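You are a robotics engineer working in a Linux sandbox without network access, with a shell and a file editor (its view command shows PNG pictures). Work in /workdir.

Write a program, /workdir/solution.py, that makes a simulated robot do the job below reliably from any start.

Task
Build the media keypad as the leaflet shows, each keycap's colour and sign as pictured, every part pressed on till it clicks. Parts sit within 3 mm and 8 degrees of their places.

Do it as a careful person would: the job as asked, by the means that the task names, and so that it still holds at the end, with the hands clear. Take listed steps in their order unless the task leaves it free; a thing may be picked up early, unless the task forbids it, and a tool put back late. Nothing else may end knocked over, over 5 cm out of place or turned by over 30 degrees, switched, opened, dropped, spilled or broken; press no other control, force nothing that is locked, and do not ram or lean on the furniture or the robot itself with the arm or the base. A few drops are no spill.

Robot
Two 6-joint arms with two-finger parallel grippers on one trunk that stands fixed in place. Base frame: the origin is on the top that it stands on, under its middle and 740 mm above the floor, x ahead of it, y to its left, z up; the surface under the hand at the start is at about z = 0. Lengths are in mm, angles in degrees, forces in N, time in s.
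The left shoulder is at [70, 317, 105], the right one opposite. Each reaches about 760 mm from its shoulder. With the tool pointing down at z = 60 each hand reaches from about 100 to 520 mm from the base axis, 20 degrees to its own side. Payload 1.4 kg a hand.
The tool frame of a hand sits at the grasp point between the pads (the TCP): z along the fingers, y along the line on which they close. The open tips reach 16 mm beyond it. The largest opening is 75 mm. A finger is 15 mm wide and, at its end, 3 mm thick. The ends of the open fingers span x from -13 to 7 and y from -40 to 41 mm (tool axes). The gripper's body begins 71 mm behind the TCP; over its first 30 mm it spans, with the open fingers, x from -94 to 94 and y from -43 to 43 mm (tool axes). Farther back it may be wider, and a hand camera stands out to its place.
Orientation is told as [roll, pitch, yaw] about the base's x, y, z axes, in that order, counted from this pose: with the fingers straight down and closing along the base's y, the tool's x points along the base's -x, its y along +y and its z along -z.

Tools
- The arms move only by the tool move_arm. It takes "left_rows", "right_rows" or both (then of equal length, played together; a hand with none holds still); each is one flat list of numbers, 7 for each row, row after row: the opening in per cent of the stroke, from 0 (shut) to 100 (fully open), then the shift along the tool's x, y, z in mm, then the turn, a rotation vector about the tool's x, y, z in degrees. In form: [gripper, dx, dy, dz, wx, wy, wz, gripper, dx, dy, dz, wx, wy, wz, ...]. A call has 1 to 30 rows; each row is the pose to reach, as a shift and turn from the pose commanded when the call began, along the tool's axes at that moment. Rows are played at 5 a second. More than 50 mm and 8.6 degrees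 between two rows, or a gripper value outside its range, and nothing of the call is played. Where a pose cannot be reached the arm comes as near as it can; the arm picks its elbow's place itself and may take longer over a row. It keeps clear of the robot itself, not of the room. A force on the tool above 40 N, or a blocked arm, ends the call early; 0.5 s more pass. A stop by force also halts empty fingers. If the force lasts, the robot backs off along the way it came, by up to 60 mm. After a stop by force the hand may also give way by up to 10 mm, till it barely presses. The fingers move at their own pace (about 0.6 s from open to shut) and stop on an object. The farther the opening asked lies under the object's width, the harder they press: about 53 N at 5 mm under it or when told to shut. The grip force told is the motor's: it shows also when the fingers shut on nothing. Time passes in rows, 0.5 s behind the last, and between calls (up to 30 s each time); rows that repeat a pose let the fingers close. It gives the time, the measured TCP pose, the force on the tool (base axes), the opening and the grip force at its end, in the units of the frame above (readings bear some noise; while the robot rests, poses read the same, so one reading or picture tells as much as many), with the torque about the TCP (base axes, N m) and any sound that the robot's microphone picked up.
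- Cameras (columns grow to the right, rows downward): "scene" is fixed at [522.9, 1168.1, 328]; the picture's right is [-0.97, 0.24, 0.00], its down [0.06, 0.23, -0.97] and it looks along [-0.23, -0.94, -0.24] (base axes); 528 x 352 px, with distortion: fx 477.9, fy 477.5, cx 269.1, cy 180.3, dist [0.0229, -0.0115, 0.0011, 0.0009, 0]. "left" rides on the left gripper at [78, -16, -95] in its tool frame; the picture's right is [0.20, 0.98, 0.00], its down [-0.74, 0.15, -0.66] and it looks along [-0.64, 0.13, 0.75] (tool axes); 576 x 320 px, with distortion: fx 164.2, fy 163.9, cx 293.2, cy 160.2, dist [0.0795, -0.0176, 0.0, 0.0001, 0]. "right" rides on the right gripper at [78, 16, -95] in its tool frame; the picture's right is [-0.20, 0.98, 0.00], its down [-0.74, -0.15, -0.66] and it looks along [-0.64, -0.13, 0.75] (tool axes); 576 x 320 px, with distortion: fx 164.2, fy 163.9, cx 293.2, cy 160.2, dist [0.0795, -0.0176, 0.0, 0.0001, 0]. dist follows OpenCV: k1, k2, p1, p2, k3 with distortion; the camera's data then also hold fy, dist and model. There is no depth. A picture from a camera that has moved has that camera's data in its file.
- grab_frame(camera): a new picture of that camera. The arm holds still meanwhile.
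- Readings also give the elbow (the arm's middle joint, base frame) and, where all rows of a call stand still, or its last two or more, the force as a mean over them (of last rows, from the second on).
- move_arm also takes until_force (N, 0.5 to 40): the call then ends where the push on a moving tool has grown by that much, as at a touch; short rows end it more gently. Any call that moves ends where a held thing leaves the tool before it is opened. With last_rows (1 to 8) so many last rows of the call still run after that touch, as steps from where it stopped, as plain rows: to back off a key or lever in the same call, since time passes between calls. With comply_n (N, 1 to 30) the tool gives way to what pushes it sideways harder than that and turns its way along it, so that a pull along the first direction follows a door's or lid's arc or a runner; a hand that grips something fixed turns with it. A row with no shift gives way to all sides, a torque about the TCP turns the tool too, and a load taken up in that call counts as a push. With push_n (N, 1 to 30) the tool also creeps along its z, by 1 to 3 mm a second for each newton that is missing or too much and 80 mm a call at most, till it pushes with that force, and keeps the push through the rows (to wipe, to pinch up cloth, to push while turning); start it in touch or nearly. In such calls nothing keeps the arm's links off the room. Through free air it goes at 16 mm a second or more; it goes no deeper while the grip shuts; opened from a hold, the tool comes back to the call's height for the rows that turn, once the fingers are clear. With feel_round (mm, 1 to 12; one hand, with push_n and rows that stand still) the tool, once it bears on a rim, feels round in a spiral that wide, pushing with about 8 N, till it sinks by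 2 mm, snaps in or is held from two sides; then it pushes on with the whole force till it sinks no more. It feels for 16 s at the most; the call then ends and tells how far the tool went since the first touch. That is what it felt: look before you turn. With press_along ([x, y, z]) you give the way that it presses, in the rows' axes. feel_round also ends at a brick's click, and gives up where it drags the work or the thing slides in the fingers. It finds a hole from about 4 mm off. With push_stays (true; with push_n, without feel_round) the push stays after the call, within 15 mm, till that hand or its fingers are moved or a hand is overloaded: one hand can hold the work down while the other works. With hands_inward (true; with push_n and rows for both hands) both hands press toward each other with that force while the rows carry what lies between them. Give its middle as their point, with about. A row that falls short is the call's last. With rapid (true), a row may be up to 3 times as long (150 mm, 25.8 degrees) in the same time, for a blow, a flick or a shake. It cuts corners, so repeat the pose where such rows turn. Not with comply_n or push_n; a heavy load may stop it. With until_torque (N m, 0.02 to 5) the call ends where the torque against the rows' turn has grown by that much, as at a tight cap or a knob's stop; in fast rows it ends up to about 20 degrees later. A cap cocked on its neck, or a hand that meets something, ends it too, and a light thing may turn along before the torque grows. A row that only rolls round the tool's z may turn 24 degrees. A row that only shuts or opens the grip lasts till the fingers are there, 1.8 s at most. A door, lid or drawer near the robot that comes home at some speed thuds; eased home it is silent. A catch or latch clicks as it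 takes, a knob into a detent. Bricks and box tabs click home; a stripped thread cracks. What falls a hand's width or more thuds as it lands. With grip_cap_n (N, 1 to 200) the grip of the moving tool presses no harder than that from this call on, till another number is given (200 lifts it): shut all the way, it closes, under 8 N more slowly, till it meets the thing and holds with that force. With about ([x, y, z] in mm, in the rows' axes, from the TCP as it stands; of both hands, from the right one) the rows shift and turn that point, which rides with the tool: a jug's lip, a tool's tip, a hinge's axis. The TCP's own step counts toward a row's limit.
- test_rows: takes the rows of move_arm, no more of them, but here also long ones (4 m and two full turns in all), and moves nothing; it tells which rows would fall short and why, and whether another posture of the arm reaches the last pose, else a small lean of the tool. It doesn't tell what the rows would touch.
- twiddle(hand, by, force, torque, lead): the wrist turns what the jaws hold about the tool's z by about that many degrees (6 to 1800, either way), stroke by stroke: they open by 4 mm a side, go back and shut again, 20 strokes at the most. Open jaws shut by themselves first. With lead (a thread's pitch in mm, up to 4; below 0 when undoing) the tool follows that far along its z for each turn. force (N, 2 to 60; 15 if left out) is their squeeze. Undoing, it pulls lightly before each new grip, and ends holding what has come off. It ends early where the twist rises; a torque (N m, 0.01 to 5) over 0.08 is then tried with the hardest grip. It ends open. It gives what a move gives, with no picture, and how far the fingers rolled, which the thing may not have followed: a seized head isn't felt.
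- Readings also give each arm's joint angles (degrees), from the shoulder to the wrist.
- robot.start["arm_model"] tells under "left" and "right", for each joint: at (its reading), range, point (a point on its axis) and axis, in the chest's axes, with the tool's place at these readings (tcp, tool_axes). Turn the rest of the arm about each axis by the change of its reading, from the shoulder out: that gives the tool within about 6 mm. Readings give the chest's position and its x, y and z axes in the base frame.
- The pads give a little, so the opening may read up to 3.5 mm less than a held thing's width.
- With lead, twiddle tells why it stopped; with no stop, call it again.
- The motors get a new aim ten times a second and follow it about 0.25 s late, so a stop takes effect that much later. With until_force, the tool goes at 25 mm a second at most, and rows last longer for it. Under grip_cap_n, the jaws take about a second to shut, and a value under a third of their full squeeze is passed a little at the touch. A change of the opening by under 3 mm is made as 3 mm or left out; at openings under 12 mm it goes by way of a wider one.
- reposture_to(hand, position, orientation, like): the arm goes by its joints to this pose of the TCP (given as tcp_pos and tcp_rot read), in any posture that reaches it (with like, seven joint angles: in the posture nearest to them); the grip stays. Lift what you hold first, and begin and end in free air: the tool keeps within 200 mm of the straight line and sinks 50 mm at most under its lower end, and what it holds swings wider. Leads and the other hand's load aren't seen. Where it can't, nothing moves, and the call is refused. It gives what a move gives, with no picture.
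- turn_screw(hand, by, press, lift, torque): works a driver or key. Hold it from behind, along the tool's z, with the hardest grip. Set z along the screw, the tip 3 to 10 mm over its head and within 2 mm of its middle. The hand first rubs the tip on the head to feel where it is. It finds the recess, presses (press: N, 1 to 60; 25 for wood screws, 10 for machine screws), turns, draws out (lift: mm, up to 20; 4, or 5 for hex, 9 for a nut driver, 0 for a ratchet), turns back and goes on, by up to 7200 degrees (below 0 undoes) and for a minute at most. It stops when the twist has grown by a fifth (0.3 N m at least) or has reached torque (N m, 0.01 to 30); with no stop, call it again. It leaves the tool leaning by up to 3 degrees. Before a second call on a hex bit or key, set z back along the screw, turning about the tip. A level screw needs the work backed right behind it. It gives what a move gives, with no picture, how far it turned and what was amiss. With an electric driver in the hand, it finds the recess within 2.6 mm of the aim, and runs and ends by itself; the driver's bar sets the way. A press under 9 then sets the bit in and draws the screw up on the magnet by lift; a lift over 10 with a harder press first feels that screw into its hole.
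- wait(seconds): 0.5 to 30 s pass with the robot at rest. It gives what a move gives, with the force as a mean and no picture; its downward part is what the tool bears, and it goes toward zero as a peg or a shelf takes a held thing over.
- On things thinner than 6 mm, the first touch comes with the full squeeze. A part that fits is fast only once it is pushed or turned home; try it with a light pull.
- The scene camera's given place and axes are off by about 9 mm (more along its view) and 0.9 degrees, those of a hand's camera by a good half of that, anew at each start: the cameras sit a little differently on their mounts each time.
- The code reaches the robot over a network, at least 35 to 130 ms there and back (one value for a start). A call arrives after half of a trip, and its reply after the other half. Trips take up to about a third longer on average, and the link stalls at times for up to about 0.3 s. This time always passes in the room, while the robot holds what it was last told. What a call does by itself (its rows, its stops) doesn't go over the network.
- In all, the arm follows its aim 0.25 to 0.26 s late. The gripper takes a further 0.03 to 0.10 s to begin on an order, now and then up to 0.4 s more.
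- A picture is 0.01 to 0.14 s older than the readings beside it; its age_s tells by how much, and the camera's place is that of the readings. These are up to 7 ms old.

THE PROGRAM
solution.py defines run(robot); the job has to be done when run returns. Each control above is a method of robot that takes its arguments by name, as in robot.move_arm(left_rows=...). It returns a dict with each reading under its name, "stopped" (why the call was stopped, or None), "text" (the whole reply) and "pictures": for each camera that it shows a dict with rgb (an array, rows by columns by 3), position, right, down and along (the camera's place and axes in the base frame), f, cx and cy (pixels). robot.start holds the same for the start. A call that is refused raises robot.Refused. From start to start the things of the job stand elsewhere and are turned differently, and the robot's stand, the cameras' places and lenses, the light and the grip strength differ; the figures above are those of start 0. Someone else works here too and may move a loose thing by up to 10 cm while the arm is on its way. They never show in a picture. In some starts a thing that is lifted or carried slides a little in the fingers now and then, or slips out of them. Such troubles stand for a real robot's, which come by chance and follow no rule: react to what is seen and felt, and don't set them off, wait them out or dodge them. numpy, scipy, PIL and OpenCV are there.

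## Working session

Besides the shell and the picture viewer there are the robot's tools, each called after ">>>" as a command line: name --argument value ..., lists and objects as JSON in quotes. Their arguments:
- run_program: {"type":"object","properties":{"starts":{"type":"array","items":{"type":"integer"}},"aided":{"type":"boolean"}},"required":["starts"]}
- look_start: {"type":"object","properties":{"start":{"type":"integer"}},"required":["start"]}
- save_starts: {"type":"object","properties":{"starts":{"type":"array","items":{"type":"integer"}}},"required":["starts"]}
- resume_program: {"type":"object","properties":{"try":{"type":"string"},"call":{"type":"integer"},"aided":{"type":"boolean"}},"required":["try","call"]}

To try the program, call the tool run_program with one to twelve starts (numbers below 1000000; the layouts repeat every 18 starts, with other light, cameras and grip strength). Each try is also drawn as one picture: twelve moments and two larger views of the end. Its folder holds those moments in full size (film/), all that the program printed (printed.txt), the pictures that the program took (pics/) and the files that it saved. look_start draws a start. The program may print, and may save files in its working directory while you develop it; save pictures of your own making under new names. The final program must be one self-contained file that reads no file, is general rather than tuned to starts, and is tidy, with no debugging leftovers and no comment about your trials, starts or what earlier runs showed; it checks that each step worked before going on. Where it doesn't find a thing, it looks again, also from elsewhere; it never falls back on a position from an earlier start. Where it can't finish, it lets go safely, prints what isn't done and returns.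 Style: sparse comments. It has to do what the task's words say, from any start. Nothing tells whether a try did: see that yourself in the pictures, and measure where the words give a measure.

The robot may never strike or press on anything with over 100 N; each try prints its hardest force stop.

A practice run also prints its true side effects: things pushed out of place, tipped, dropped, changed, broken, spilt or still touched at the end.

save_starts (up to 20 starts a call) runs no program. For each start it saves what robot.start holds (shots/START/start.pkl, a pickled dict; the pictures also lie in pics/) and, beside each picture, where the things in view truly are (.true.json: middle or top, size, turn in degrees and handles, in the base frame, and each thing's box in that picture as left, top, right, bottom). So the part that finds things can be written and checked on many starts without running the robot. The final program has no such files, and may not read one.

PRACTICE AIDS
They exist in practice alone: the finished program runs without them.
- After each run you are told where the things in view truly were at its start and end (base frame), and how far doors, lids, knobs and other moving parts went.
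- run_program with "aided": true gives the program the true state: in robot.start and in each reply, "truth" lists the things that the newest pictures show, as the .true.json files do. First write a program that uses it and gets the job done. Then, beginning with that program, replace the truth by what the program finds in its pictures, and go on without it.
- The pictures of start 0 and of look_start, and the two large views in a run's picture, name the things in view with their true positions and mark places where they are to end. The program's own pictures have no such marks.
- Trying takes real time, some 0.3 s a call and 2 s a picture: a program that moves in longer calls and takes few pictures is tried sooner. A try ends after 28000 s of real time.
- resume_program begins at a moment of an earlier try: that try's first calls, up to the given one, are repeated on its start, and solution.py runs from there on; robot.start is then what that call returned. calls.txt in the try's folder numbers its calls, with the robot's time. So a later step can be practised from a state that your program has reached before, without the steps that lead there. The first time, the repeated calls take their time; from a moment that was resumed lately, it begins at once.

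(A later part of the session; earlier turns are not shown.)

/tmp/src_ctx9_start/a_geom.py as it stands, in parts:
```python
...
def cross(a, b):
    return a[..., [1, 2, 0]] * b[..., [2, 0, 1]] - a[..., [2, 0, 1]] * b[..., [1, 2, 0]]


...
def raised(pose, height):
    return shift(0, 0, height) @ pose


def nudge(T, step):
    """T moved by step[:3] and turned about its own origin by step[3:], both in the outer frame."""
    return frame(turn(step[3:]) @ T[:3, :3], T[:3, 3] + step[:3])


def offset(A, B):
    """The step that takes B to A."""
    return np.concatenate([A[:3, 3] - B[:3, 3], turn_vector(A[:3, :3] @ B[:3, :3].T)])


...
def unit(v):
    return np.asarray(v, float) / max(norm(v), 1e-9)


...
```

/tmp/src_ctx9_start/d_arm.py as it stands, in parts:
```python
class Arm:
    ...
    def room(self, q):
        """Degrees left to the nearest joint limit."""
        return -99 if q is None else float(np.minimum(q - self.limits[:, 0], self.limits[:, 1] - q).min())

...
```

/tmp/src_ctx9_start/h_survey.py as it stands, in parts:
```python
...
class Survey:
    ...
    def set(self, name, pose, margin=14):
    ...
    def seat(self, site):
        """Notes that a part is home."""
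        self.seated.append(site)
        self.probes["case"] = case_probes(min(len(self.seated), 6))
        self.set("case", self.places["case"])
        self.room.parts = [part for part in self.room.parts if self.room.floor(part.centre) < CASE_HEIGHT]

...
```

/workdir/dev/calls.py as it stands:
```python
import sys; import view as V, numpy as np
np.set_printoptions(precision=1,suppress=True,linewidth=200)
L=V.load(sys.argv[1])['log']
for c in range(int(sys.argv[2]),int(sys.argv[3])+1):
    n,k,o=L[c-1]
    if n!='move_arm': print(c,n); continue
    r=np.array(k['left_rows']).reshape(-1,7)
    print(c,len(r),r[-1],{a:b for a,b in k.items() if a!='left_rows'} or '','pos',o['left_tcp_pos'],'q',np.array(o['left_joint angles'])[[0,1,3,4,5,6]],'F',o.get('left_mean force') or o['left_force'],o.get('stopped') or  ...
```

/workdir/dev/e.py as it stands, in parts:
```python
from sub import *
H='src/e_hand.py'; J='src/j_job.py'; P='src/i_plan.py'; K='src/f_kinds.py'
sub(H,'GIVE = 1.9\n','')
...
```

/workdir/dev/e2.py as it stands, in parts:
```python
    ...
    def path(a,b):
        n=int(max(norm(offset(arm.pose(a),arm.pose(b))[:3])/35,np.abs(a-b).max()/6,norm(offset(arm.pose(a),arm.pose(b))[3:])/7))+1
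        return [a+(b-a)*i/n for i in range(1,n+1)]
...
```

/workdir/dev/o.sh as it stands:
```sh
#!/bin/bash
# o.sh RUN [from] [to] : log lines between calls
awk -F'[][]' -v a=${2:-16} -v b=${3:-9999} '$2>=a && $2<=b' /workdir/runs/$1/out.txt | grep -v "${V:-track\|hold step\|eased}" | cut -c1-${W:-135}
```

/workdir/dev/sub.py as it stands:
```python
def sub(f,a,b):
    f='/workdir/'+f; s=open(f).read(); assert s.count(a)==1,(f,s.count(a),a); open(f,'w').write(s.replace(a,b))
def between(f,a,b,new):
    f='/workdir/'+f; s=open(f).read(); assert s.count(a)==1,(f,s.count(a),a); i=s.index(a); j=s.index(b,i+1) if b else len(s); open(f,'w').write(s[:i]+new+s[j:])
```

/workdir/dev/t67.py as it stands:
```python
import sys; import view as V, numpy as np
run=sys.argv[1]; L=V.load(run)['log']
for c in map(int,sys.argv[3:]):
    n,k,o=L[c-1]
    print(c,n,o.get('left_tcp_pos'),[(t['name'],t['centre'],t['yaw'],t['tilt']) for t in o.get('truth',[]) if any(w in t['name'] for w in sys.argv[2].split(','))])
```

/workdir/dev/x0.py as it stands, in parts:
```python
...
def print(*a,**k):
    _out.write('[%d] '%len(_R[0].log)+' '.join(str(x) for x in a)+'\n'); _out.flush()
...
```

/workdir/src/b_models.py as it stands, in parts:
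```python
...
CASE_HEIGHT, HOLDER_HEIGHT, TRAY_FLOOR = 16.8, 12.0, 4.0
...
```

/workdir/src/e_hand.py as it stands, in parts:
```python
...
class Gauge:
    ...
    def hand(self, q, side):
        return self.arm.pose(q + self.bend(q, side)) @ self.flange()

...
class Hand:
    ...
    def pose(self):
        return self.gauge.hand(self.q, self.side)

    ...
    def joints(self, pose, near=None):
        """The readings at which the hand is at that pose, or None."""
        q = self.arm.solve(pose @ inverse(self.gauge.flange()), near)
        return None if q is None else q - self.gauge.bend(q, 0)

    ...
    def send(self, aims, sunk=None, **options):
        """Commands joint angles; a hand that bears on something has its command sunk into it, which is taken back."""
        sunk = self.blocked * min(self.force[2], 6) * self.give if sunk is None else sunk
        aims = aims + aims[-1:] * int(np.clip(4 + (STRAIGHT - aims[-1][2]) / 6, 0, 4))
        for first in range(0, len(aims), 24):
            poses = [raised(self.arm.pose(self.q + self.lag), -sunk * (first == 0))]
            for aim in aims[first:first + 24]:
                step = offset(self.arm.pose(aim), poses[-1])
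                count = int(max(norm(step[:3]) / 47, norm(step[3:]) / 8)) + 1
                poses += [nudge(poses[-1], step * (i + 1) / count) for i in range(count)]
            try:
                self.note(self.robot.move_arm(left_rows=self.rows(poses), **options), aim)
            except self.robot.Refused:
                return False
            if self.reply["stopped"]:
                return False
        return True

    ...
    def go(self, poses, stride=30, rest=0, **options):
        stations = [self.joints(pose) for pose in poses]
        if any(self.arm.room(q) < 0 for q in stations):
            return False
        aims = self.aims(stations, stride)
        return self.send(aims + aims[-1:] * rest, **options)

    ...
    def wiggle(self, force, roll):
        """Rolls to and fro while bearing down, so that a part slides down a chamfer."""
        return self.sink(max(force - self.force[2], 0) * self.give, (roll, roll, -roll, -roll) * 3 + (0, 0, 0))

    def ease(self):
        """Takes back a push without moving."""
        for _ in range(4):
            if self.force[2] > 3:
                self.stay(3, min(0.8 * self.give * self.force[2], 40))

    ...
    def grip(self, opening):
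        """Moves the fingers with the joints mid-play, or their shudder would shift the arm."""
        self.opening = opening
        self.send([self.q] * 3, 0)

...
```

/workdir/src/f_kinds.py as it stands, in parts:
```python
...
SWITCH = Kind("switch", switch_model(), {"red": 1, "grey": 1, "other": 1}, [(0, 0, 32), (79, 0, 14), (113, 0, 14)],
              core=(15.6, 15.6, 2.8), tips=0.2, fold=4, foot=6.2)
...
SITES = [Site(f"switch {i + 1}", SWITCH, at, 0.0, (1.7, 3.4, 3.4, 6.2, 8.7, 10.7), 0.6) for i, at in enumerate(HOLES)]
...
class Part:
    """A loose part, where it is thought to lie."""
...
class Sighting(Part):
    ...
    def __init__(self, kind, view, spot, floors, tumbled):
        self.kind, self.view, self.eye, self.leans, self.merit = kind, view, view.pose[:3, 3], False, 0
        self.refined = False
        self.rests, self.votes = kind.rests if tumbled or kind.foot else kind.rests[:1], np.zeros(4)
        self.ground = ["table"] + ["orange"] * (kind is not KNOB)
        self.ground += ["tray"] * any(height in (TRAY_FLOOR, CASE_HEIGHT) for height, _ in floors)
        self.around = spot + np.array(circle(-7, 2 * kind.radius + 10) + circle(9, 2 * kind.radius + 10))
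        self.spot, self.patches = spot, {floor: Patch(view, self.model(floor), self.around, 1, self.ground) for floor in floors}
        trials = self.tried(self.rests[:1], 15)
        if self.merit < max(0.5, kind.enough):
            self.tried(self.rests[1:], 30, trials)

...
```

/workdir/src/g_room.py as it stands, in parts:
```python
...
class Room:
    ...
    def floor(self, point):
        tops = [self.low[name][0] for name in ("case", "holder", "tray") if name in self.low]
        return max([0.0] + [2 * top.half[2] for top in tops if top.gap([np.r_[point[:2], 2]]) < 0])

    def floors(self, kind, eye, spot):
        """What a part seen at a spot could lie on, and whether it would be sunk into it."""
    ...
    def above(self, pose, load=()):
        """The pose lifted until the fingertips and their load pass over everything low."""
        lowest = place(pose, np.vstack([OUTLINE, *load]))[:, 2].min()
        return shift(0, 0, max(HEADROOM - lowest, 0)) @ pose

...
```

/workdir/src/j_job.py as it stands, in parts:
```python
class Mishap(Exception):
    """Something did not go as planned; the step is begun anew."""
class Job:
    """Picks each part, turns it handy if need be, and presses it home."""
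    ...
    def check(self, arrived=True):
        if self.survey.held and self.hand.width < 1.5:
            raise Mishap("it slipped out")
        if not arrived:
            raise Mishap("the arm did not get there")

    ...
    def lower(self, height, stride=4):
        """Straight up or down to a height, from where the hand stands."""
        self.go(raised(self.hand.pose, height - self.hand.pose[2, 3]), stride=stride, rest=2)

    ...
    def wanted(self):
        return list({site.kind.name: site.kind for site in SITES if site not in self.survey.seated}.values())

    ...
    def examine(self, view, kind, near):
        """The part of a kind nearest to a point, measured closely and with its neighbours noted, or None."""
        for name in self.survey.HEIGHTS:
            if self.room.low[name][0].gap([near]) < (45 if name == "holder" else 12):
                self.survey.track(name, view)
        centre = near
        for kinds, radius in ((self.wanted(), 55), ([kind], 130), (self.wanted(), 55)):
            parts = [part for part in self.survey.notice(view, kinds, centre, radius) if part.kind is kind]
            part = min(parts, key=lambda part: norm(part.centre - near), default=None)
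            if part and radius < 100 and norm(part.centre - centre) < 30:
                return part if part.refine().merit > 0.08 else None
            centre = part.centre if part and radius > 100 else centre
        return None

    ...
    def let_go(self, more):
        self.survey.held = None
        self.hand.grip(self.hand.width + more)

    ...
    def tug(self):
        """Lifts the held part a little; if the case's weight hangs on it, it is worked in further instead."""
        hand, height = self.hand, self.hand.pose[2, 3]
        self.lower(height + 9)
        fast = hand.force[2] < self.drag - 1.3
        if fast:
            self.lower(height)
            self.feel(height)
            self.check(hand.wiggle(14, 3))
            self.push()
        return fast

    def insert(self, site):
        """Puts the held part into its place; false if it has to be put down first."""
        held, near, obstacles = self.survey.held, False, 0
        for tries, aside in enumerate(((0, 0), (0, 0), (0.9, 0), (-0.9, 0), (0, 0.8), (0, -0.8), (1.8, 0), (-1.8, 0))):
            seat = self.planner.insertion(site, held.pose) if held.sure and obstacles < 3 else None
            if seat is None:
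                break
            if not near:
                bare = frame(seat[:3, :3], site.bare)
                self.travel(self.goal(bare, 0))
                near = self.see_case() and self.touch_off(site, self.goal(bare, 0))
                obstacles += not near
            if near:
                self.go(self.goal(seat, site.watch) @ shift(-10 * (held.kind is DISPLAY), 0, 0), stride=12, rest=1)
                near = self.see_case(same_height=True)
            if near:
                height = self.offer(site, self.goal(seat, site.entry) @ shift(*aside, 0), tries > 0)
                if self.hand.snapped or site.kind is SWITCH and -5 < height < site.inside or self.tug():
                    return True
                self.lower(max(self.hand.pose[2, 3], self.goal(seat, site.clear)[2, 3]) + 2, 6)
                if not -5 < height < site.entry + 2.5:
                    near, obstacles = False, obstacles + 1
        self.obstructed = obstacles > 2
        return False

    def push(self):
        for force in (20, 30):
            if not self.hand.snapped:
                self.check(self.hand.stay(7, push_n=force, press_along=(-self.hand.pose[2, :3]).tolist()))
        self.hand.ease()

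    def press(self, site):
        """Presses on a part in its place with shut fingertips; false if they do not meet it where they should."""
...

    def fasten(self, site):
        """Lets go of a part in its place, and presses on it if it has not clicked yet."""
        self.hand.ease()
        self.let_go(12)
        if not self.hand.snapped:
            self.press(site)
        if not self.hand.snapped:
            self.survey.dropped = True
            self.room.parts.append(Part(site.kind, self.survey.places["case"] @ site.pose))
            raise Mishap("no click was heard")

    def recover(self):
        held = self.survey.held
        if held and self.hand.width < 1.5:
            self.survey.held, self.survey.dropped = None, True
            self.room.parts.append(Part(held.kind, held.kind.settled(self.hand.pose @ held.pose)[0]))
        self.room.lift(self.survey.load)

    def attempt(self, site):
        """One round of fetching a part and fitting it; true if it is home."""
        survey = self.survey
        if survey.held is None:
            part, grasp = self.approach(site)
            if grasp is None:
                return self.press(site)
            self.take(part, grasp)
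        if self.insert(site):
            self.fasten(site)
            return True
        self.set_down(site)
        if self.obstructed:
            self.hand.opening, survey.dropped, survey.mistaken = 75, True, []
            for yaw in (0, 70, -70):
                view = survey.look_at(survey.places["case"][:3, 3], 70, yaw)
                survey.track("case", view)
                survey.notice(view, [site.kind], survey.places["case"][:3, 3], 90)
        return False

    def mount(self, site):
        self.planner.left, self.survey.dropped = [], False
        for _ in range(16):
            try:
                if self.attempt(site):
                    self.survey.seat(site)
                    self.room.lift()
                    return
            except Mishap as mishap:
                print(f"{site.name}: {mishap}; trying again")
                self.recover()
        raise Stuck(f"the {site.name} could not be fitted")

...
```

```bash
cd /workdir && V="eased\|sink\|hold step\|track\|settled" W=170 dev/o.sh 033_start184 140 300;  V="eased\|hold step\|settled" W=150 dev/o.sh 033_start184 535 700; sed -n 70,160p src/g_room.py
```

```text
[146]   feel -1.2 F6
[147]    !! None snap F [1.2 -1.4 13.9] w 0.0
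[147]      push 20 tip [0.1 0.6 -2.8] F14
[148]      push 30 tip [-0.6 -0.0 -4.4] F23
[151]   press True 
[151] switch 2: no click was heard; trying again
[156]   examine [564.0 435.9 8.4] y16 t0 m0.67 fl(0, False) lean0 moved 135.4 key sw[437 348 19] y-57 t0;
[160]   examine [562.6 434.6 8.3] y17 t0 m0.72 fl(0, False) lean0 moved 1.9 key sw[548 425 8] y-75 t0;
[160]   grasp c8.0 p21 sk0 o25 cov19 drop 4.1 r520
[163]   feel 0.4 F8
[171]   put down at [350 435] tilt hand 21 part 0
[176]   feel -0.0 F7
[182]   examine [350.1 436.1 8.0] y-4 t0 m0.63 fl(0, False) lean0 moved 0.9 key sw[334 426 8] y-97 t0;
[182]   grasp c0.3 p0 sk0 o25 cov28 drop 5.5 r322
[186]   feel -1.9 F5
[208]   touch off False [0.0 0.0 0.0]
[222]   touch off True [-3.2 0.7 4.5]
[234]      wiggled part [-2.3 0.7 5.4] t2 F8
[234]   offer 6.3 
[235]   TUG False
[248]      wiggled part [-2.9 3.2 5.1] t3 F10
[248]   offer 6.2 
[249]   TUG False
[261]   offer 10.3 
[262]   TUG False
[274]   touch off True [-0.1 0.0 0.2]
[285]   offer 10.3 
[286]   TUG False
[287]   put down at [342 403] tilt hand 0 part 0
[291]   feel None F1
[535]      sink part [-2.0 -10.3 6.3] t0 F3
[536]      sink part [-1.9 -10.3 6.1] t0 F4
[537]   touch off True [-0.0 0.0 0.0]
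[539]    track case [0.3 -0.4 0.0 0.1] mis 9
[545]      sink part [0.4 1.0 6.0] t0 F2
[546]      sink part [0.4 0.9 5.8] t0 F4
[547]      wiggled part [0.1 0.7 3.7] t1 F8
[548]    !! None snap F [1.4 1.0 14.9] w 32.8
[548]      push 20 part [0.2 0.5 -1.8] t0 F15
[549]      push 30 part [-0.2 -0.1 -2.8] t1 F24
[552]   offer 4.7 
[555]      sink part [-0.4 -0.2 -0.0] t2 F4
[557]      wiggled part [-0.1 -0.5 -1.2] t3 F22
[558]      push 20 part [-0.0 -0.7 -1.2] t3 F21
[559]      push 30 part [-0.7 -2.0 -3.7] t2 F25
[562]   TUG True
[563] display: the arm did not get there; trying again
[598]   examine [157.3 337.8 24.6] y-125 t102 m0.67 fl(0, False) lean1 moved 133.8 
[603]   examine None 
[605]   examine None 
[607] found tray [233 206 52]
[607] display: it is not where it was; trying again
[609]   examine None 
[611]   examine None 
[613] found tray [232 205 50]
[613] display: it is not where it was; trying again
[626]    track case [-4.4 10.0 -0.2 6.5] mis 23
[626]   examine [484.7 324.6 19.0] y-49 t0 m0.64 fl(16.8, True) lean0 moved 2.4 displa[468 315 20] y-51 t4;
[626]   grasp c0.5 p7 sk0 o43 cov56 drop 3.3 r426
[632]   feel -0.8 F7
[640]    !! None pop F [0.0 0.1 -1.0] w 32.9
[643]    track case [-0.5 2.8 -0.1 -2.5] mis 8
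[648]      sink part [0.3 -8.1 5.6] t0 F1
[649]      sink part [0.2 -8.2 5.3] t0 F6
[650]   touch off True [0.4 -0.1 -0.6]
[652]    track case [0.2 0.0 0.0 0.0] mis 9
[658]      sink part [0.7 1.4 5.5] t0 F3
[659]      sink part [0.7 1.3 5.2] t0 F4
[660]      wiggled part [0.6 1.1 3.6] t1 F7
[661]    !! None snap F [0.3 0.8 14.2] w 32.9
[661]      push 20 part [0.5 1.0 -1.6] t0 F14
[662]      push 30 part [0.3 0.8 -2.6] t2 F23
[664]   offer 4.5 
[667]      sink part [0.1 -0.1 -0.3] t2 F4
[668]      wiggled part [0.3 -0.4 -1.0] t2 F11
[669]      push 20 part [0.3 -0.4 -1.6] t2 F17
[670]      push 30 part [-0.4 -1.8 -3.4] t1 F24
[672]   TUG True
[678]      sink tip [0.4 6.2 -0.7] F2
[679]      sink tip [0.6 6.0 -0.8] F3
[679]   feel -2.0 F3
[680]      push 20 tip [1.1 6.0 -1.8] F14
[681]      push 30 tip [0.6 4.5 -4.0] F24
[683]   press True 
[683] display: no click was heard; trying again
[688]    track case [-0.9 -0.7 -0.0 -0.5] mis 10
[688]   examine [483.5 319.8 18.2] y-51 t0 m0.41 fl(16.8, True) lean0 moved 0.7 displa[467 311 19] y-52 t0;
[688]   stands in place
[692]      sink tip [-0.6 8.4 -0.3] F3
[692]   feel -2.0 F3
[693]      push 20 tip [-0.5 8.0 -1.0] F14
[694]      push 30 tip [-0.4 8.0 -1.5] F23
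[696]   press True 
[697] == knob t 1106 cpu 176
        return all(self.allows(self.hand.joints(pose), pose) for pose in poses)

    def blocks(self, near, without=None):
        blocks = sum(self.low.values(), [part.block for part in self.parts if part is not without])
        return [block for block in blocks if block.gap([near]) < 170]

    @staticmethod
    def headroom(blocks, points, aside):
        """How far the points can go straight down."""
        points = points[points[:, 2] < points[:, 2].min() + 40]
        return float((points[:, 2] - np.max([0 * points[:, 2]] + [b.under(points, aside) for b in blocks], 0)).min())

    def floor(self, point):
        tops = [self.low[name][0] for name in ("case", "holder", "tray") if name in self.low]
        return max([0.0] + [2 * top.half[2] for top in tops if top.gap([np.r_[point[:2], 2]]) < 0])

    def floors(self, kind, eye, spot):
        """What a part seen at a spot could lie on, and whether it would be sunk into it."""
        floors = []
        for height in (0, TRAY_FLOOR, HOLDER_HEIGHT, CASE_HEIGHT):
            point = eye + (spot - eye) * (height + 6 - eye[2]) / (spot[2] - eye[2])
            if any(abs(self.floor(point + aside) - height) < 0.1 for aside in circle(0, 10, n=6)):
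                floors += [(height, sunk) for sunk in (False, True) if not sunk or kind.foot and height > 10]
        return floors or [(0, False)]

    def unhidden(self, view, spot):
        """The view without those pixels of the holder that may lie in front of a spot beside it."""
        if "holder" not in self.low or not -5 < self.low["holder"][0].gap([spot * (1, 1, 0.6)]) < 30:
            return view
        view, rays = copy.copy(view), view.lens.rays @ view.pose[:3, :3].T
        distance = np.hypot(rays[..., 0], rays[..., 1]) * (HOLDER_HEIGHT - view.pose[2, 3]) / np.minimum(rays[..., 2], -0.05)
        nearer = distance < norm((spot - view.pose[:3, 3])[:2]) + 3
        orange = cv2.morphologyEx(np.uint8(view.looks["orange"] > 0.5), cv2.MORPH_OPEN, np.ones((5, 5), np.uint8))
        view.valid = view.valid * ~(nearer & (cv2.dilate(orange, np.ones((3, 3), np.uint8)) > 0))
        return view

    def above(self, pose, load=()):
        """The pose lifted until the fingertips and their load pass over everything low."""
        lowest = place(pose, np.vstack([OUTLINE, *load]))[:, 2].min()
        return shift(0, 0, max(HEADROOM - lowest, 0)) @ pose

    def route(self, start, goal, load):
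        """Joint stations that lead to a goal, no lower and no nearer to tall things than its ends are; or None."""
        points, ends = np.vstack([OUTLINE, *load]), [self.hand.gauge.hand(q, 0) for q in (start, goal)]
        floor = min([HEADROOM] + [place(pose, points)[:, 2].min() for pose in ends]) - 4
        slack = 6 + max(-gap(self.tall.values(), place(ends[0], OUTLINE)), 0)

        def free(a, b):
            poses = ((q, self.hand.gauge.hand(q, 0)) for q in np.linspace(a, b, int(np.abs(b - a).max() / 3) + 3)[1:-1])
            return all(self.allows(q, pose, slack) and place(pose, points)[:, 2].min() > floor for q, pose in poses)

        if free(start, goal):
            return [goal]
        for spread in np.linspace(2, 25, 400):
            via = start + (goal - start) * self.dice.uniform(0.2, 0.8) + self.dice.normal(0, spread, 6)
            if self.arm.room(via) > 2 and free(via, goal) and free(start, via):
                return [via, goal]
        return None

    def lift(self, load=()):
        """Straight up out of the low things, as far as the arm reaches."""
        hand = self.hand
        for share in (1, 0.7, 0.4):
            pose = nudge(hand.pose, share * offset(self.above(hand.pose, load), hand.pose))
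            if pose[2, 3] < hand.pose[2, 3] + 4:
                return True
            q = hand.joints(pose)
            if self.allows(q, pose, 8) and (q[2] > 32 or share < 0.5):
                return hand.go([pose], stride=14)
        return True

    def travel(self, pose, load=()):
        hand, goal = self.hand, self.hand.joints(pose)
        stations = goal is not None and self.lift(load) and self.route(hand.q, goal, load)
        if not stations:
            return False
        aims = hand.aims(stations, 34)
        return hand.send(aims + aims[-1:])

    def lookout(self, point, distance, yaw, pitch, beyond, load):
        """A pose near the one asked from which the hand's camera sees a point well, or None."""
        facing = shift(*point) @ spin(0, 0, heading(point - self.arm.root))
        options = itertools.product(range(-20, 41, 10), (1, 0.6, 0), (0, 40, 80, -40), (0, 25, -25, 70, -70))
        for lean, share, back, aside in sorted(options, key=lambda o: abs(o[0] - pitch) + abs(yaw) * (1 - o[1]) / 2
                                               + abs(o[2]) / 3 + abs(o[3])):
            pose = (facing @ shift(-back, 0, 0) @ spin(0, -lean, 0) @ spin(0, 0, yaw * share + aside)
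                    @ shift(beyond, 0, distance) @ DOWN)
            pose = self.above(pose, load)
            if self.reaches(pose):
                return pose
        return None
```

```bash
cd /workdir/dev && python calls.py 033_start184 552 566 | cut -c1-200; python t67.py 033_start184 case,display 539 566 568; sed -n 555,570p ../runs/033_start184/calls.txt | cut -c1-250; cat ../src/d_arm.py
```

```text
552 5 [ 0.   0.1  0.1 -5.6  0.   0.   0. ]  pos [474.6, 297.6, 39.6] q [-2.6 45.2 61.4 75.2 90.2 30.1] F [-3.4, 0.62, 0.08]  
553 7 [  0.   -0.8  -0.4 -16.2   0.6  -1.   -0. ]  pos [474.1, 297.5, 43.2] q [-2.6 45.5 60.1 76.6 90.3 30.5] F [-2.53, 0.2, -3.76]  
554 5 [ 0.   1.5  0.8  7.2 -0.2  0.3  0. ]  pos [474.4, 297.5, 39.7] q [-2.6 45.4 61.  75.5 90.3 30.5] F [1.88, 0.65, 0.8]  
555 7 [ 0.   1.4  0.2 13.2 -0.9  1.8  0.3]  pos [474.5, 297.9, 39.5] q [-2.7 45.7 60.5 75.9 90.3 30.5] F [-0.93, 0.3, 3.63]  
556 24 [ 0.   3.1  1.7 22.8 -1.7  2.9  0. ]  pos [475.4, 297.9, 39.0] q [-2.7 47.4 58.  77.9 89.9 29.7] F [-0.32, 1.54, 11.94]  
557 1 [ 0.   2.8  3.  22.5 -1.7  1.6 -1. ]  pos [475.0, 298.1, 38.6] q [-2.7 47.3 58.3 77.7 90.2 30.5] F [2.0, 2.6, 21.8]  
558 9 [0. 0. 0. 0. 0. 0. 0.] {'push_n': 20, 'press_along': [0.02764944587606179, -0.03944361271925631, 0.9988391810288582]} pos [474.9, 298.0, 38.6] q [-2.7 47.3 58.3 77.7 90.2 30.7] F [1.89, 2.02, 20
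559 9 [0. 0. 0. 0. 0. 0. 0.] {'push_n': 30, 'press_along': [0.026133184319374406, -0.03986915036203947, 0.9988631075010921]} pos [472.9, 297.6, 36.0] q [-2.8 45.6 61.7 75.3 90.2 30.9] F [1.81, 2.23, 2
560 5 [  0.    1.2   1.  -40.    0.    0.    0. ]  pos [474.4, 297.6, 39.1] q [-2.8 47.8 57.4 78.7 90.2 31. ] F [-1.34, 1.83, 11.59]  
561 6 [  0.    1.2   0.9 -20.1   0.    0.    0. ]  pos [475.0, 297.8, 40.9] q [-2.8 50.  53.3 82.1 90.2 31.1] F [-1.72, 0.78, 4.2]  
562 6 [ 0.   0.6  0.4 -7.2  0.   0.   0. ]  pos [475.3, 297.8, 41.4] q [-2.8 51.1 51.5 83.5 90.2 31.2] F [-1.25, 0.99, 2.44]  
563 7 [59.7  0.2  0.7 -1.8  0.3 -0.1 -0.1]  pos [465.2, 296.6, 42.2] q [-2.6 51.3 51.5 85.9 90.2 31.2] F [-1.52, 0.36, 0.33]  
564 24 [100.  115.1 296.8 -28.4   8.5 -12.1 -22.1]  pos [209.5, 477.4, 109.3] q [-51.7  -3.1 110.7  68.1  88.7   4.4] F [1.4, 0.8, 0.6]  
565 5 [100.   27.8  31.7   6.7   0.7  -2.8  -3.2]  pos [170.6, 472.1, 98.5] q [-59.5 -11.4 120.1  64.5  87.3   0.2] F [0.6, 0.9, 0.0]  
566 grab_frame
539 grab_frame None [('keypad case', [433.0, 317.0, 14.0], -56.0, 0), ('display module', [479.0, 304.0, 47.0], -56.0, 2)]
566 grab_frame None [('keypad case', [428.0, 332.0, 14.0], -51.0, 0), ('display module', [468.0, 315.0, 20.0], -51.0, 4)]
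568 grab_frame None [('keypad case', [428.0, 332.0, 14.0], -51.0, 0), ('display module', [468.0, 315.0, 20.0], -51.0, 4)]
555 838.9 s move_arm
556 844.3 s move_arm
557 845.0 s move_arm
558 847.5 s move_arm
559 849.8 s move_arm
560 851.4 s move_arm
561 853.2 s move_arm
562 855.0 s move_arm
563 857.0 s move_arm
564 862.5 s move_arm
565 864.0 s move_arm
566 864.1 s grab_frame
567 866.6 s move_arm
568 866.7 s grab_frame
569 871.1 s move_arm
570 871.2 s grab_frame
class Arm:
    """Kinematics of the left arm, from the robot's own description."""

    JOINTS = [0, 1, 3, 4, 5, 6]

    def __init__(self, start):
        model, chest = start["arm_model"]["left"], np.array(start["chest position"])
        self.rest, self.limits, self.points, self.axes = (
            np.array(model[key], float)[self.JOINTS] for key in ("at", "range", "point", "axis"))
        self.points += chest
        self.axes /= np.linalg.norm(self.axes, axis=1, keepdims=True)
        self.tool = frame(squared(np.array(model["tool_axes"]).T), model["tcp"] + chest)
        self.root = self.points[0] * (1, 1, 0)
        gap = self.points[4] - self.points[5]
        self.wrist = place(inverse(self.tool), self.points[5] + self.axes[5] * (gap @ self.axes[5]))
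        self.length = np.linalg.norm(np.diff([*self.points[1:4], place(self.tool, self.wrist)], axis=0), axis=1).sum()

    def chain(self, q):
        """The tool's pose, and a point and the direction of each joint's axis."""
        R, t = np.eye(3), np.zeros(3)
        points, axes = np.empty((6, 3)), np.empty((6, 3))
        for i, step in enumerate(self.axes * (q - self.rest)[:, None]):
            points[i], axes[i] = R @ self.points[i] + t, R @ self.axes[i]
            R = R @ turn(step)
            t = points[i] - R @ self.points[i]
        return frame(R, t) @ self.tool, points, axes

    def pose(self, q):
        return self.chain(q)[0]

    def rates(self, q, point=None):
        """The tool's pose, and how a point on it shifts and turns for a degree of each joint."""
        T, points, axes = self.chain(q)
        return T, np.vstack([np.radians(cross(axes, (T[:3, 3] if point is None else point) - points)).T, axes.T])

    def solve(self, T, near=None):
        """Joint angles for a pose, or None if it lies beyond the arm's length."""
        if norm(place(T, self.wrist) - self.points[1]) > self.length:
            return None
        if near is None:
            swung = heading(place(T, self.wrist) - self.root) - heading(place(self.tool, self.wrist) - self.root)
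            near = np.array([self.rest[0] + wrap(swung) * self.axes[0, 2], 35, 120, 50, 90, 0])
            near[5] = turn_vector(T[:3, :3] @ self.pose(near)[:3, :3].T) @ self.chain(near)[2][5]
        q = np.array(near, float)
        for _ in range(25):
            now, J = self.rates(q)
            error = offset(T, now)
            if norm(error) < 0.01:
                q[5] = wrap(q[5])
                return q
            step = np.linalg.solve(J.T @ J + 1e-4 * np.eye(6), J.T @ error)
            q += step * min(1, 25 / np.abs(step).max())
        return None

    def room(self, q):
        """Degrees left to the nearest joint limit."""
        return -99 if q is None else float(np.minimum(q - self.limits[:, 0], self.limits[:, 1] - q).min())

    def weight(self, q):
        """Gravity's torque at each joint."""
        T, p, axes = self.chain(q)
        centres = np.array([(p[1] + p[2]) / 2, (p[2] + p[3]) / 2, p[3], p[5], place(T, (-44, 0, -95))])
        loads = np.triu(np.ones((6, 5)), -1) * [1.4, 1.0, 0.5, 0.4, 0.7] * 9.81e-3
        return (cross(loads @ centres - loads.sum(1)[:, None] * p, -Z) * axes).sum(1)
```

```bash
cd /workdir/dev && sed -n 60,200p lib.py | tail -45; cat ../src/d_view.py; cat view.py | head -40
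```

```text
        v=S.look(); v.call=c; k=len(S.views)
        for t in R.D['log'][c-1][2].get('truth',[]):
            if k<14: S.truth.setdefault(t['name'],{})[tuple(np.round(np.array(t['centre'])/12))]=t
        if k<=4: S.measure('case',case_model(),CASE_HEIGHT,v)
        elif k<=7:
            if 'holder' not in S.gauge.marks:
                p=S.places['holder']; S.set('holder',p if abs(wrap(heading(p[:3,0])+135))<90 else p@spin(0,0,180))
            S.measure('holder',holder_model(),12,v)
    for v in S.views: S.hand.locate(v)
    S.M=level(S.gauge.mark('case')@inverse(tr(s,'keypad case',CASE_HEIGHT)[0]),0); S.s=s; S.run=run
    S.truth={k:list(v.values()) for k,v in S.truth.items()}
    return S
RUNS=[d.split('/')[-1] for d in sorted(glob.glob('/workdir/runs/01[67]_*'))]

def HOLD(s,R):
    for n,k,o in R.D['log']:
        for t in o.get('truth',[]):
            if t['name']=='switch holder': return shift(*t['centre'][:2],0)@spin(0,0,t['yaw'])
class Halt(BaseException): pass
def rerun(run,upto):
    """runs the try's own program against its log, up to a call; gives its namespace and job"""
    D=V.load(run); ns={}; cwd=os.getcwd(); os.makedirs('/tmp/rr',exist_ok=True); os.chdir('/tmp/rr')
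    exec(open(f'/workdir/runs/{run}/solution.py').read(),ns)
    class Fake:
        start=D['start']; Refused=Exception; i=0
        def __getattr__(s,name):
            def call(**k):
                if Fake.i>=upto: raise Halt
                Fake.i+=1; assert D['log'][Fake.i-1][0]==name,(Fake.i,name); return D['log'][Fake.i-1][2]
            return call
    try: ns['run'](Fake())
    except Halt: pass
    os.chdir(cwd); return ns,ns['_R'][0].job
def state(run,call,D=None):
    """the job as it stood at a picture, with today's code"""
    R=Replay.__new__(Replay); R.D=D or V.load(run); R.start=R.D['start']; J=Job(R); S=J.survey
    st=[n[2] for n in R.D['notes'] if n[1]=='state' and n[0]==call][0]; h=S.hand
    h.gauge.state,h.gauge.spread,h.gauge.marks=st['gauge']; h.mount=st['mount']; h.q,h.side,h.width=st['q'],st['side'],st['width']; h.balance=st['balance']
    S.seated=SITES[:0]+[s for s in SITES if s.name in st['seated']]; S.probes['case']=case_probes(min(len(S.seated),6)); S.green=st.get('green',S.green)
    for n,p in st['places'].items(): S.set(n,p)
    K={k.name:k for k in KINDS}
    S.room.parts=[Part(K[n],p) for n,p in st['parts']]
    if st['held']: S.held=Held(K[st['held'][0]],st['held'][1])
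    h.stay=lambda *a,**k: True
    R.i=call-1; v=S.look(); v.truth=R.D['log'][call-1][2].get('truth',[]); return J,v
TABLE = np.array([130, 152, 114], np.float32)


def tones(rgb):
    r, g, b = np.moveaxis(rgb, -1, 0) + 6
    return (r - g) / (r + g), (g - b) / (g + b), (r + g + b) / 3


class View:
    """A picture with its colours balanced on the table's green, and what each pixel looks like."""

    def __init__(self, picture, lens=None, balance=None):
        self.lens, self.light = lens or Lens(picture), 1.0
        self.pose = frame(squared(np.c_[picture["right"], picture["down"], picture["along"]]), picture["position"])
        self.rgb = picture["rgb"].astype(np.float32)
        soft = blur(self.rgb, 1.0)
        r, g, b = soft.transpose(2, 0, 1)
        green = (g > r * 0.99) & (g > b * 1.12) & (g < r * 1.5) & (g > 45)
        if balance is None:
            balance = TABLE / np.median(soft[green], 0) if green.any() else np.ones(3, np.float32)
        elif green.mean() > 0.12:
            balance = 0.8 * balance + 0.2 * TABLE / np.median(soft[green], 0)
        self.balance = balance
        self.rgb *= balance
        # In glaring light, orange loses the red that the camera cannot record.
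        burnt = ramp(picture["rgb"][..., 0] / 255, 0.94, 0.99) * ramp(-abs(tones(self.rgb)[1] - 0.36), -0.14, -0.09)
        self.rgb[..., 0] += burnt * np.maximum(1.8 * self.rgb[..., 1] - self.rgb[..., 0], 0)
        self.valid = np.ones(self.lens.shape, np.float32)
        warm, yellowish, bright = tones(blur(self.rgb, 0.6))
        table = ramp(-warm, 0.005, 0.045) * ramp(yellowish, 0.03, 0.08) * ramp(warm, -0.17, -0.12)
        orange = ramp(warm, 0.18, 0.26) * ramp(yellowish, 0.1, 0.2)
        grey = ramp(-abs(warm - 0.02), -0.1, -0.06) * ramp(-abs(yellowish - 0.06), -0.14, -0.08) * (1 - table)
        high = cv2.morphologyEx(bright, cv2.MORPH_CLOSE, np.ones((25, 25), np.uint8))
        usual = cv2.medianBlur(np.clip(bright, 0, 255).astype(np.uint8), 61)
        white = grey * ramp(bright / usual, 1.1, 1.3)
        self.looks = {"table": table * ramp(bright, 30, 45), "orange": orange * ramp(bright, 30, 45), "white": white,
                      "grey": grey * ramp(bright, 55, 85), "tray": (grey - white) * ramp(bright, 40, 60),
                      "paper": grey * ramp(bright, 130, 230), "dark": ramp(1 - bright / high, 0.15, 0.55),
                      "black": ramp(-bright, -110, -80) * (1 - orange) * (1 - table)}
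        for name in ("blue", "green", "purple", "yellow", "red"):
            own = tones(np.array(PAINT[name], np.float32))
            self.looks[name] = ramp(-np.hypot(warm - own[0], yellowish - own[1]), -0.26, -0.14) * ramp(bright, 30, 45)
        self.looks["copper"] = ramp(warm, 0.1, 0.15) * ramp(yellowish, 0.18, 0.26)
        self.looks["other"] = np.maximum(1 - table - orange, 0)

    def pixels(self, points):
        return self.lens.project(place(inverse(self.pose), points))

    def beneath(self, pixel, height):
        """The point at that height which a pixel shows."""
        ray = self.pose[:3, :3] @ cv2.getRectSubPix(self.lens.rays, (1, 1), tuple(map(float, pixel)))[0, 0]
        return self.pose[:3, 3] + ray * (height - self.pose[2, 3]) / min(ray[2], -0.05)

    def shows(self, points):
        """The share of the points that are in the picture and not behind the fingers."""
        return float(self.sample(self.valid, np.array(points)[None]).mean())

    def sample(self, image, points):
        """The image's values at a grid of points; zero outside the picture."""
        uv = self.pixels(points).astype(np.float32)
        return cv2.remap(image, uv[..., 0], uv[..., 1], cv2.INTER_LINEAR)

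    def outline(self, pieces, pose):
        """Marks the pixels that the pieces cover."""
        mask = np.zeros(self.lens.shape, np.uint8)
        for piece in pieces:
            a, b = piece.points[piece.edges.T]
            uv = self.pixels(place(pose, np.vstack([a, (a + b) / 2])))
            cv2.fillConvexPoly(mask, cv2.convexHull(np.clip(uv * 16, -3e4, 3e4).astype(np.int32)), 1, shift=4)
        return mask

    def hide(self, pieces, pose, margin=0):
        self.valid = self.valid * (1 - cv2.dilate(self.outline(pieces, pose), np.ones((2 * margin + 1,) * 2, np.uint8)))

    def discount(self, area, holes):
        """Takes what has the usual hue of a metal area, and the dark of its holes, for bare ground."""
        warm, yellowish, bright = tones(blur(self.rgb, 0.6))
        metal = area * self.valid * self.looks["grey"] > 0.8
        if metal.sum() > 200:
            apart = np.hypot(warm - np.median(warm[metal]), yellowish - np.median(yellowish[metal]))
            bare = np.maximum(area * ramp(-apart, -0.04, -0.02) * ramp(bright, 45, 65),
                              holes * ramp(-bright, -110, -80) * ramp(-warm, -0.1, -0.04))
            self.looks = dict(self.looks, tray=np.where(area, bare, self.looks["tray"]),
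                              **{look: self.looks[look] * (1 - bare) for look in ("other", "grey", "black")})


def border(z, w, d, count=6):
    corners = np.array(oblong(z, w, d))
    return np.vstack([np.linspace(a, b, count, endpoint=False) for a, b in zip(corners, np.roll(corners, 1, 0))])


def search(views, probes, centre, radius, cell, yaws):
    """The places on the table where probes (look, weight, points) fit the views, best first, with scores up to 1."""
    pad = int(max(np.linalg.norm(np.array(points)[:, :2], axis=1).max() for _, _, points in probes) / cell) + 2
    half = int(radius / cell)
    steps = np.arange(-half - pad, half + pad + 1) * cell
    x, y = np.meshgrid(centre[0] + steps, centre[1] + steps, indexing="ij")
    maps, seen, taps = {}, {}, []
    for look, weight, points in probes:
        for point in points:
            z = round(point[2])
            if (look, z) not in maps:
                grid = np.dstack([x, y, np.full_like(x, z)])
                if z not in seen:
                    seen[z] = sum(v.sample(v.valid, grid) for v in views)
                total = sum(v.sample((2 * v.looks[look] - 1) * v.valid, grid) for v in views)
                maps[look, z] = blur(total / np.maximum(seen[z], 1), 0.5), np.minimum(seen[z], 1)
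            taps.append((*maps[look, z], weight / len(points), point))
    size, spots = 2 * half + 1, np.array([tap[3] for tap in taps])
    scores, whole = np.zeros((len(yaws), size, size), np.float32), sum(abs(weight) for _, weight, _ in probes)
    for score, yaw in zip(scores, yaws):
        shown = np.zeros_like(score)
        for (image, mask, weight, _), (i, j, _) in zip(taps, np.round(place(spin(0, 0, yaw), spots) / cell).astype(int) + pad):
            score += weight * image[i:i + size, j:j + size]
            shown += abs(weight) * mask[i:i + size, j:j + size]
        score /= 0.25 * whole + 0.75 * np.maximum(shown, 0.3 * whole)
    near = int(14 / cell)
    while True:
        k, i, j = np.unravel_index(scores.argmax(), scores.shape)
        yield float(scores[k, i, j]), shift(x[i + pad, 0], y[0, j + pad], 0) @ spin(0, 0, yaws[k])
        scores[:, max(i - near, 0):i + near + 1, max(j - near, 0):j + near + 1] = -1
import sys,pickle,cv2,numpy as np
def load(run): return pickle.load(open(f'/workdir/runs/{run}/log.pkl','rb'))
def sheet(ims,cols,path='/workdir/dev/v.png'):
    h=max(i.shape[0] for i in ims); w=max(i.shape[1] for i in ims)
    ims=[cv2.copyMakeBorder(i,0,h-i.shape[0],0,w-i.shape[1],0) for i in ims]
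    while len(ims)%cols: ims.append(np.zeros_like(ims[0]))
    g=np.vstack([np.hstack(ims[i:i+cols]) for i in range(0,len(ims),cols)])
    cv2.imwrite(path,np.ascontiguousarray(g[:,:,::-1]))
def lab(im,t):
    im=np.ascontiguousarray(im).copy(); cv2.putText(im,str(t),(3,14),0,0.5,(255,0,255),1); return im
def zoom(im,x,y,w,h,k):
    return cv2.warpAffine(im,np.array([[k,0,-(x-w/2)*k],[0,k,-(y-h/2)*k]],float),(int(w*k),int(h*k)),flags=cv2.INTER_CUBIC)
if __name__=='__main__':
    L=load(sys.argv[1])['log']
    idx=[int(a) for a in sys.argv[2:]] or range(len(L))
    sheet([lab(L[i]['pic']['rgb'][::-1,::-1],f"{i} {L[i]['tag']}") for i in idx],3)
def proj(pic,P):
    P=np.atleast_2d(P)-pic['position']; z=P@pic['along']; x=P@pic['right']/z; y=P@pic['down']/z
    k1,k2,p1,p2,k3=pic['dist']; r=x*x+y*y; m=1+k1*r+k2*r*r
    return np.c_[pic['cx']+pic['f']*(x*m+2*p1*x*y+p2*(r+2*x*x)),pic['cy']+pic['fy']*(y*m+p1*(r+2*y*y)+2*p2*x*y)]
def pics(run):
    return [(i+1,o['pictures']['left']['rgb']) for i,(n,k,o) in enumerate(load(run)['log']) if n=='grab_frame' and 'left' in o['pictures']]
def crops(run,calls,cols=4,w=110,h=90,k=4,dy=0,dx=0):
    P=dict(pics(run)); sheet([lab(zoom(np.ascontiguousarray(P[c][::-1,::-1]),283+dx,185+dy,w,h,k),c) for c in calls],cols)
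```

```bash
cd /workdir && cat > /tmp/e5.py <<'E'
import sys; sys.path.insert(0,'/workdir/dev')
from sub import *
J='src/j_job.py'; K='src/f_kinds.py'; H='src/e_hand.py'; G='src/g_room.py'
sub(H,'''        for first in range(0, len(aims), 24):
            poses = [raised(self.arm.pose(self.q + self.lag), -sunk * (first == 0))]
''','''        poses = [raised(self.arm.pose(self.q + self.lag), -sunk)]
        for first in range(0, len(aims), 24):
            poses = poses[-1:]
''')
sub(G,'''    def lift(self, load=()):''','''    def leant(self, pose):
        """The pose, leant outward if the wrist would else meet its stop."""
        outward = np.r_[0, 0, 0, unit(cross(pose[:3, 3] - self.arm.root, Z))]
        poses = (nudge(pose, lean * outward) for lean in (0, 2, 4, 7, 10))
        return next((other for other in poses if self.arm.room(self.hand.joints(other)) > 1.5), pose)

    def lift(self, load=()):''')
sub(G,'pose = nudge(hand.pose, share * offset(self.above(hand.pose, load), hand.pose))','pose = self.leant(nudge(hand.pose, share * offset(self.above(hand.pose, load), hand.pose)))')
sub(G,'''        return floors or [(0, False)]''','''        if kind.marks and (CASE_HEIGHT, False) in floors:
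            floors.append((CASE_HEIGHT + 7.5, False))
        return floors or [(0, False)]''')
sub(K,'any(height in (TRAY_FLOOR, CASE_HEIGHT) for height, _ in floors)','any(height in (TRAY_FLOOR, CASE_HEIGHT) for height, _ in floors)')
sub(J,'self.go(raised(self.hand.pose, height - self.hand.pose[2, 3]), stride=stride, rest=2)','self.go(self.room.leant(raised(self.hand.pose, height - self.hand.pose[2, 3])), stride=stride, rest=2)')
sub(J,'''        centre = near
        for kinds, radius in ((self.wanted(), 55), ([kind], 130), (self.wanted(), 55)):
''','''        centre, rounds = near, [(self.wanted(), 55), ([kind], 130), (self.wanted(), 55)]
        for kinds, radius in rounds[:1] if self.room.floor(near) == CASE_HEIGHT else rounds:
''')
sub(J,'''            self.check(hand.wiggle(14, 3))
''','''            self.check(hand.wiggle(9, 4))
''')
sub(J,'''                if self.hand.snapped or site.kind is SWITCH and -5 < height < site.inside or self.tug():
                    return True
''','''                inside = self.hand.snapped or site.kind is SWITCH and -5 < height < site.inside
                if inside or self.tug():
                    self.fasten(site, tight=not inside)
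                    return True
''')
between(J,'    def fasten(self, site):','    def recover(self):','''    def fasten(self, site, tight):
        """Lets go of a part in its place, and presses on it if it has not clicked yet."""
        self.hand.ease()
        self.let_go(12)
        self.survey.dropped = True
        self.room.parts.append(Part(site.kind, self.survey.places["case"] @ site.pose))
        if not (self.hand.snapped or self.press(site) and (self.hand.snapped or tight)):
            raise Mishap("no click was heard")

''')
sub(J,'''        if self.insert(site):
            self.fasten(site)
            return True
''','''        if self.insert(site):
            return True
''')
sub(J,'''                    self.survey.seat(site)
''','''                    if not self.hand.snapped:
                        print(f"{site.name}: pressed home, but no click was heard")
                    self.survey.seat(site)
''')
sub(J,'''        self.planner.left, self.survey.dropped = [], False
''','''        self.planner.left, self.survey.dropped, self.hand.snapped = [], False, False
''')
E
python /tmp/e5.py; cat > dev/f6.py <<'E'
SITES[:]=[SITES[i] for i in (0,1,6,7,12,13)]
_rng=np.random.default_rng(); _done=set()
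def drop(job,site,tag):
    if site.name in _done or site.name=='switch 1': return
    _done.add(site.name); h=job.hand; print('DROP',site.name,tag); h.grip(h.width+12); h.grip(0)
_offer=Job.offer; _see=Job.see_case
_mode={s.name:int(_rng.integers(3)) for s in SITES}
def offer(s,site,pose,again):
    if _mode[site.name]==0: drop(s,site,'over its place')
    return _offer(s,site,pose,again)
Job.offer=offer
_to2=Job.touch_off
def to2(s,site,pose):
    if _mode[site.name]==1: drop(s,site,'high over the case')
    return _to2(s,site,pose)
Job.touch_off=to2
_ins=Job.insert
def ins(s,site):
    if _mode[site.name]==2: drop(s,site,'after the lift')
    return _ins(s,site)
Job.insert=ins
def work(job): job.work()
E
dev/mk.sh f6
```

```text
(no output)
```

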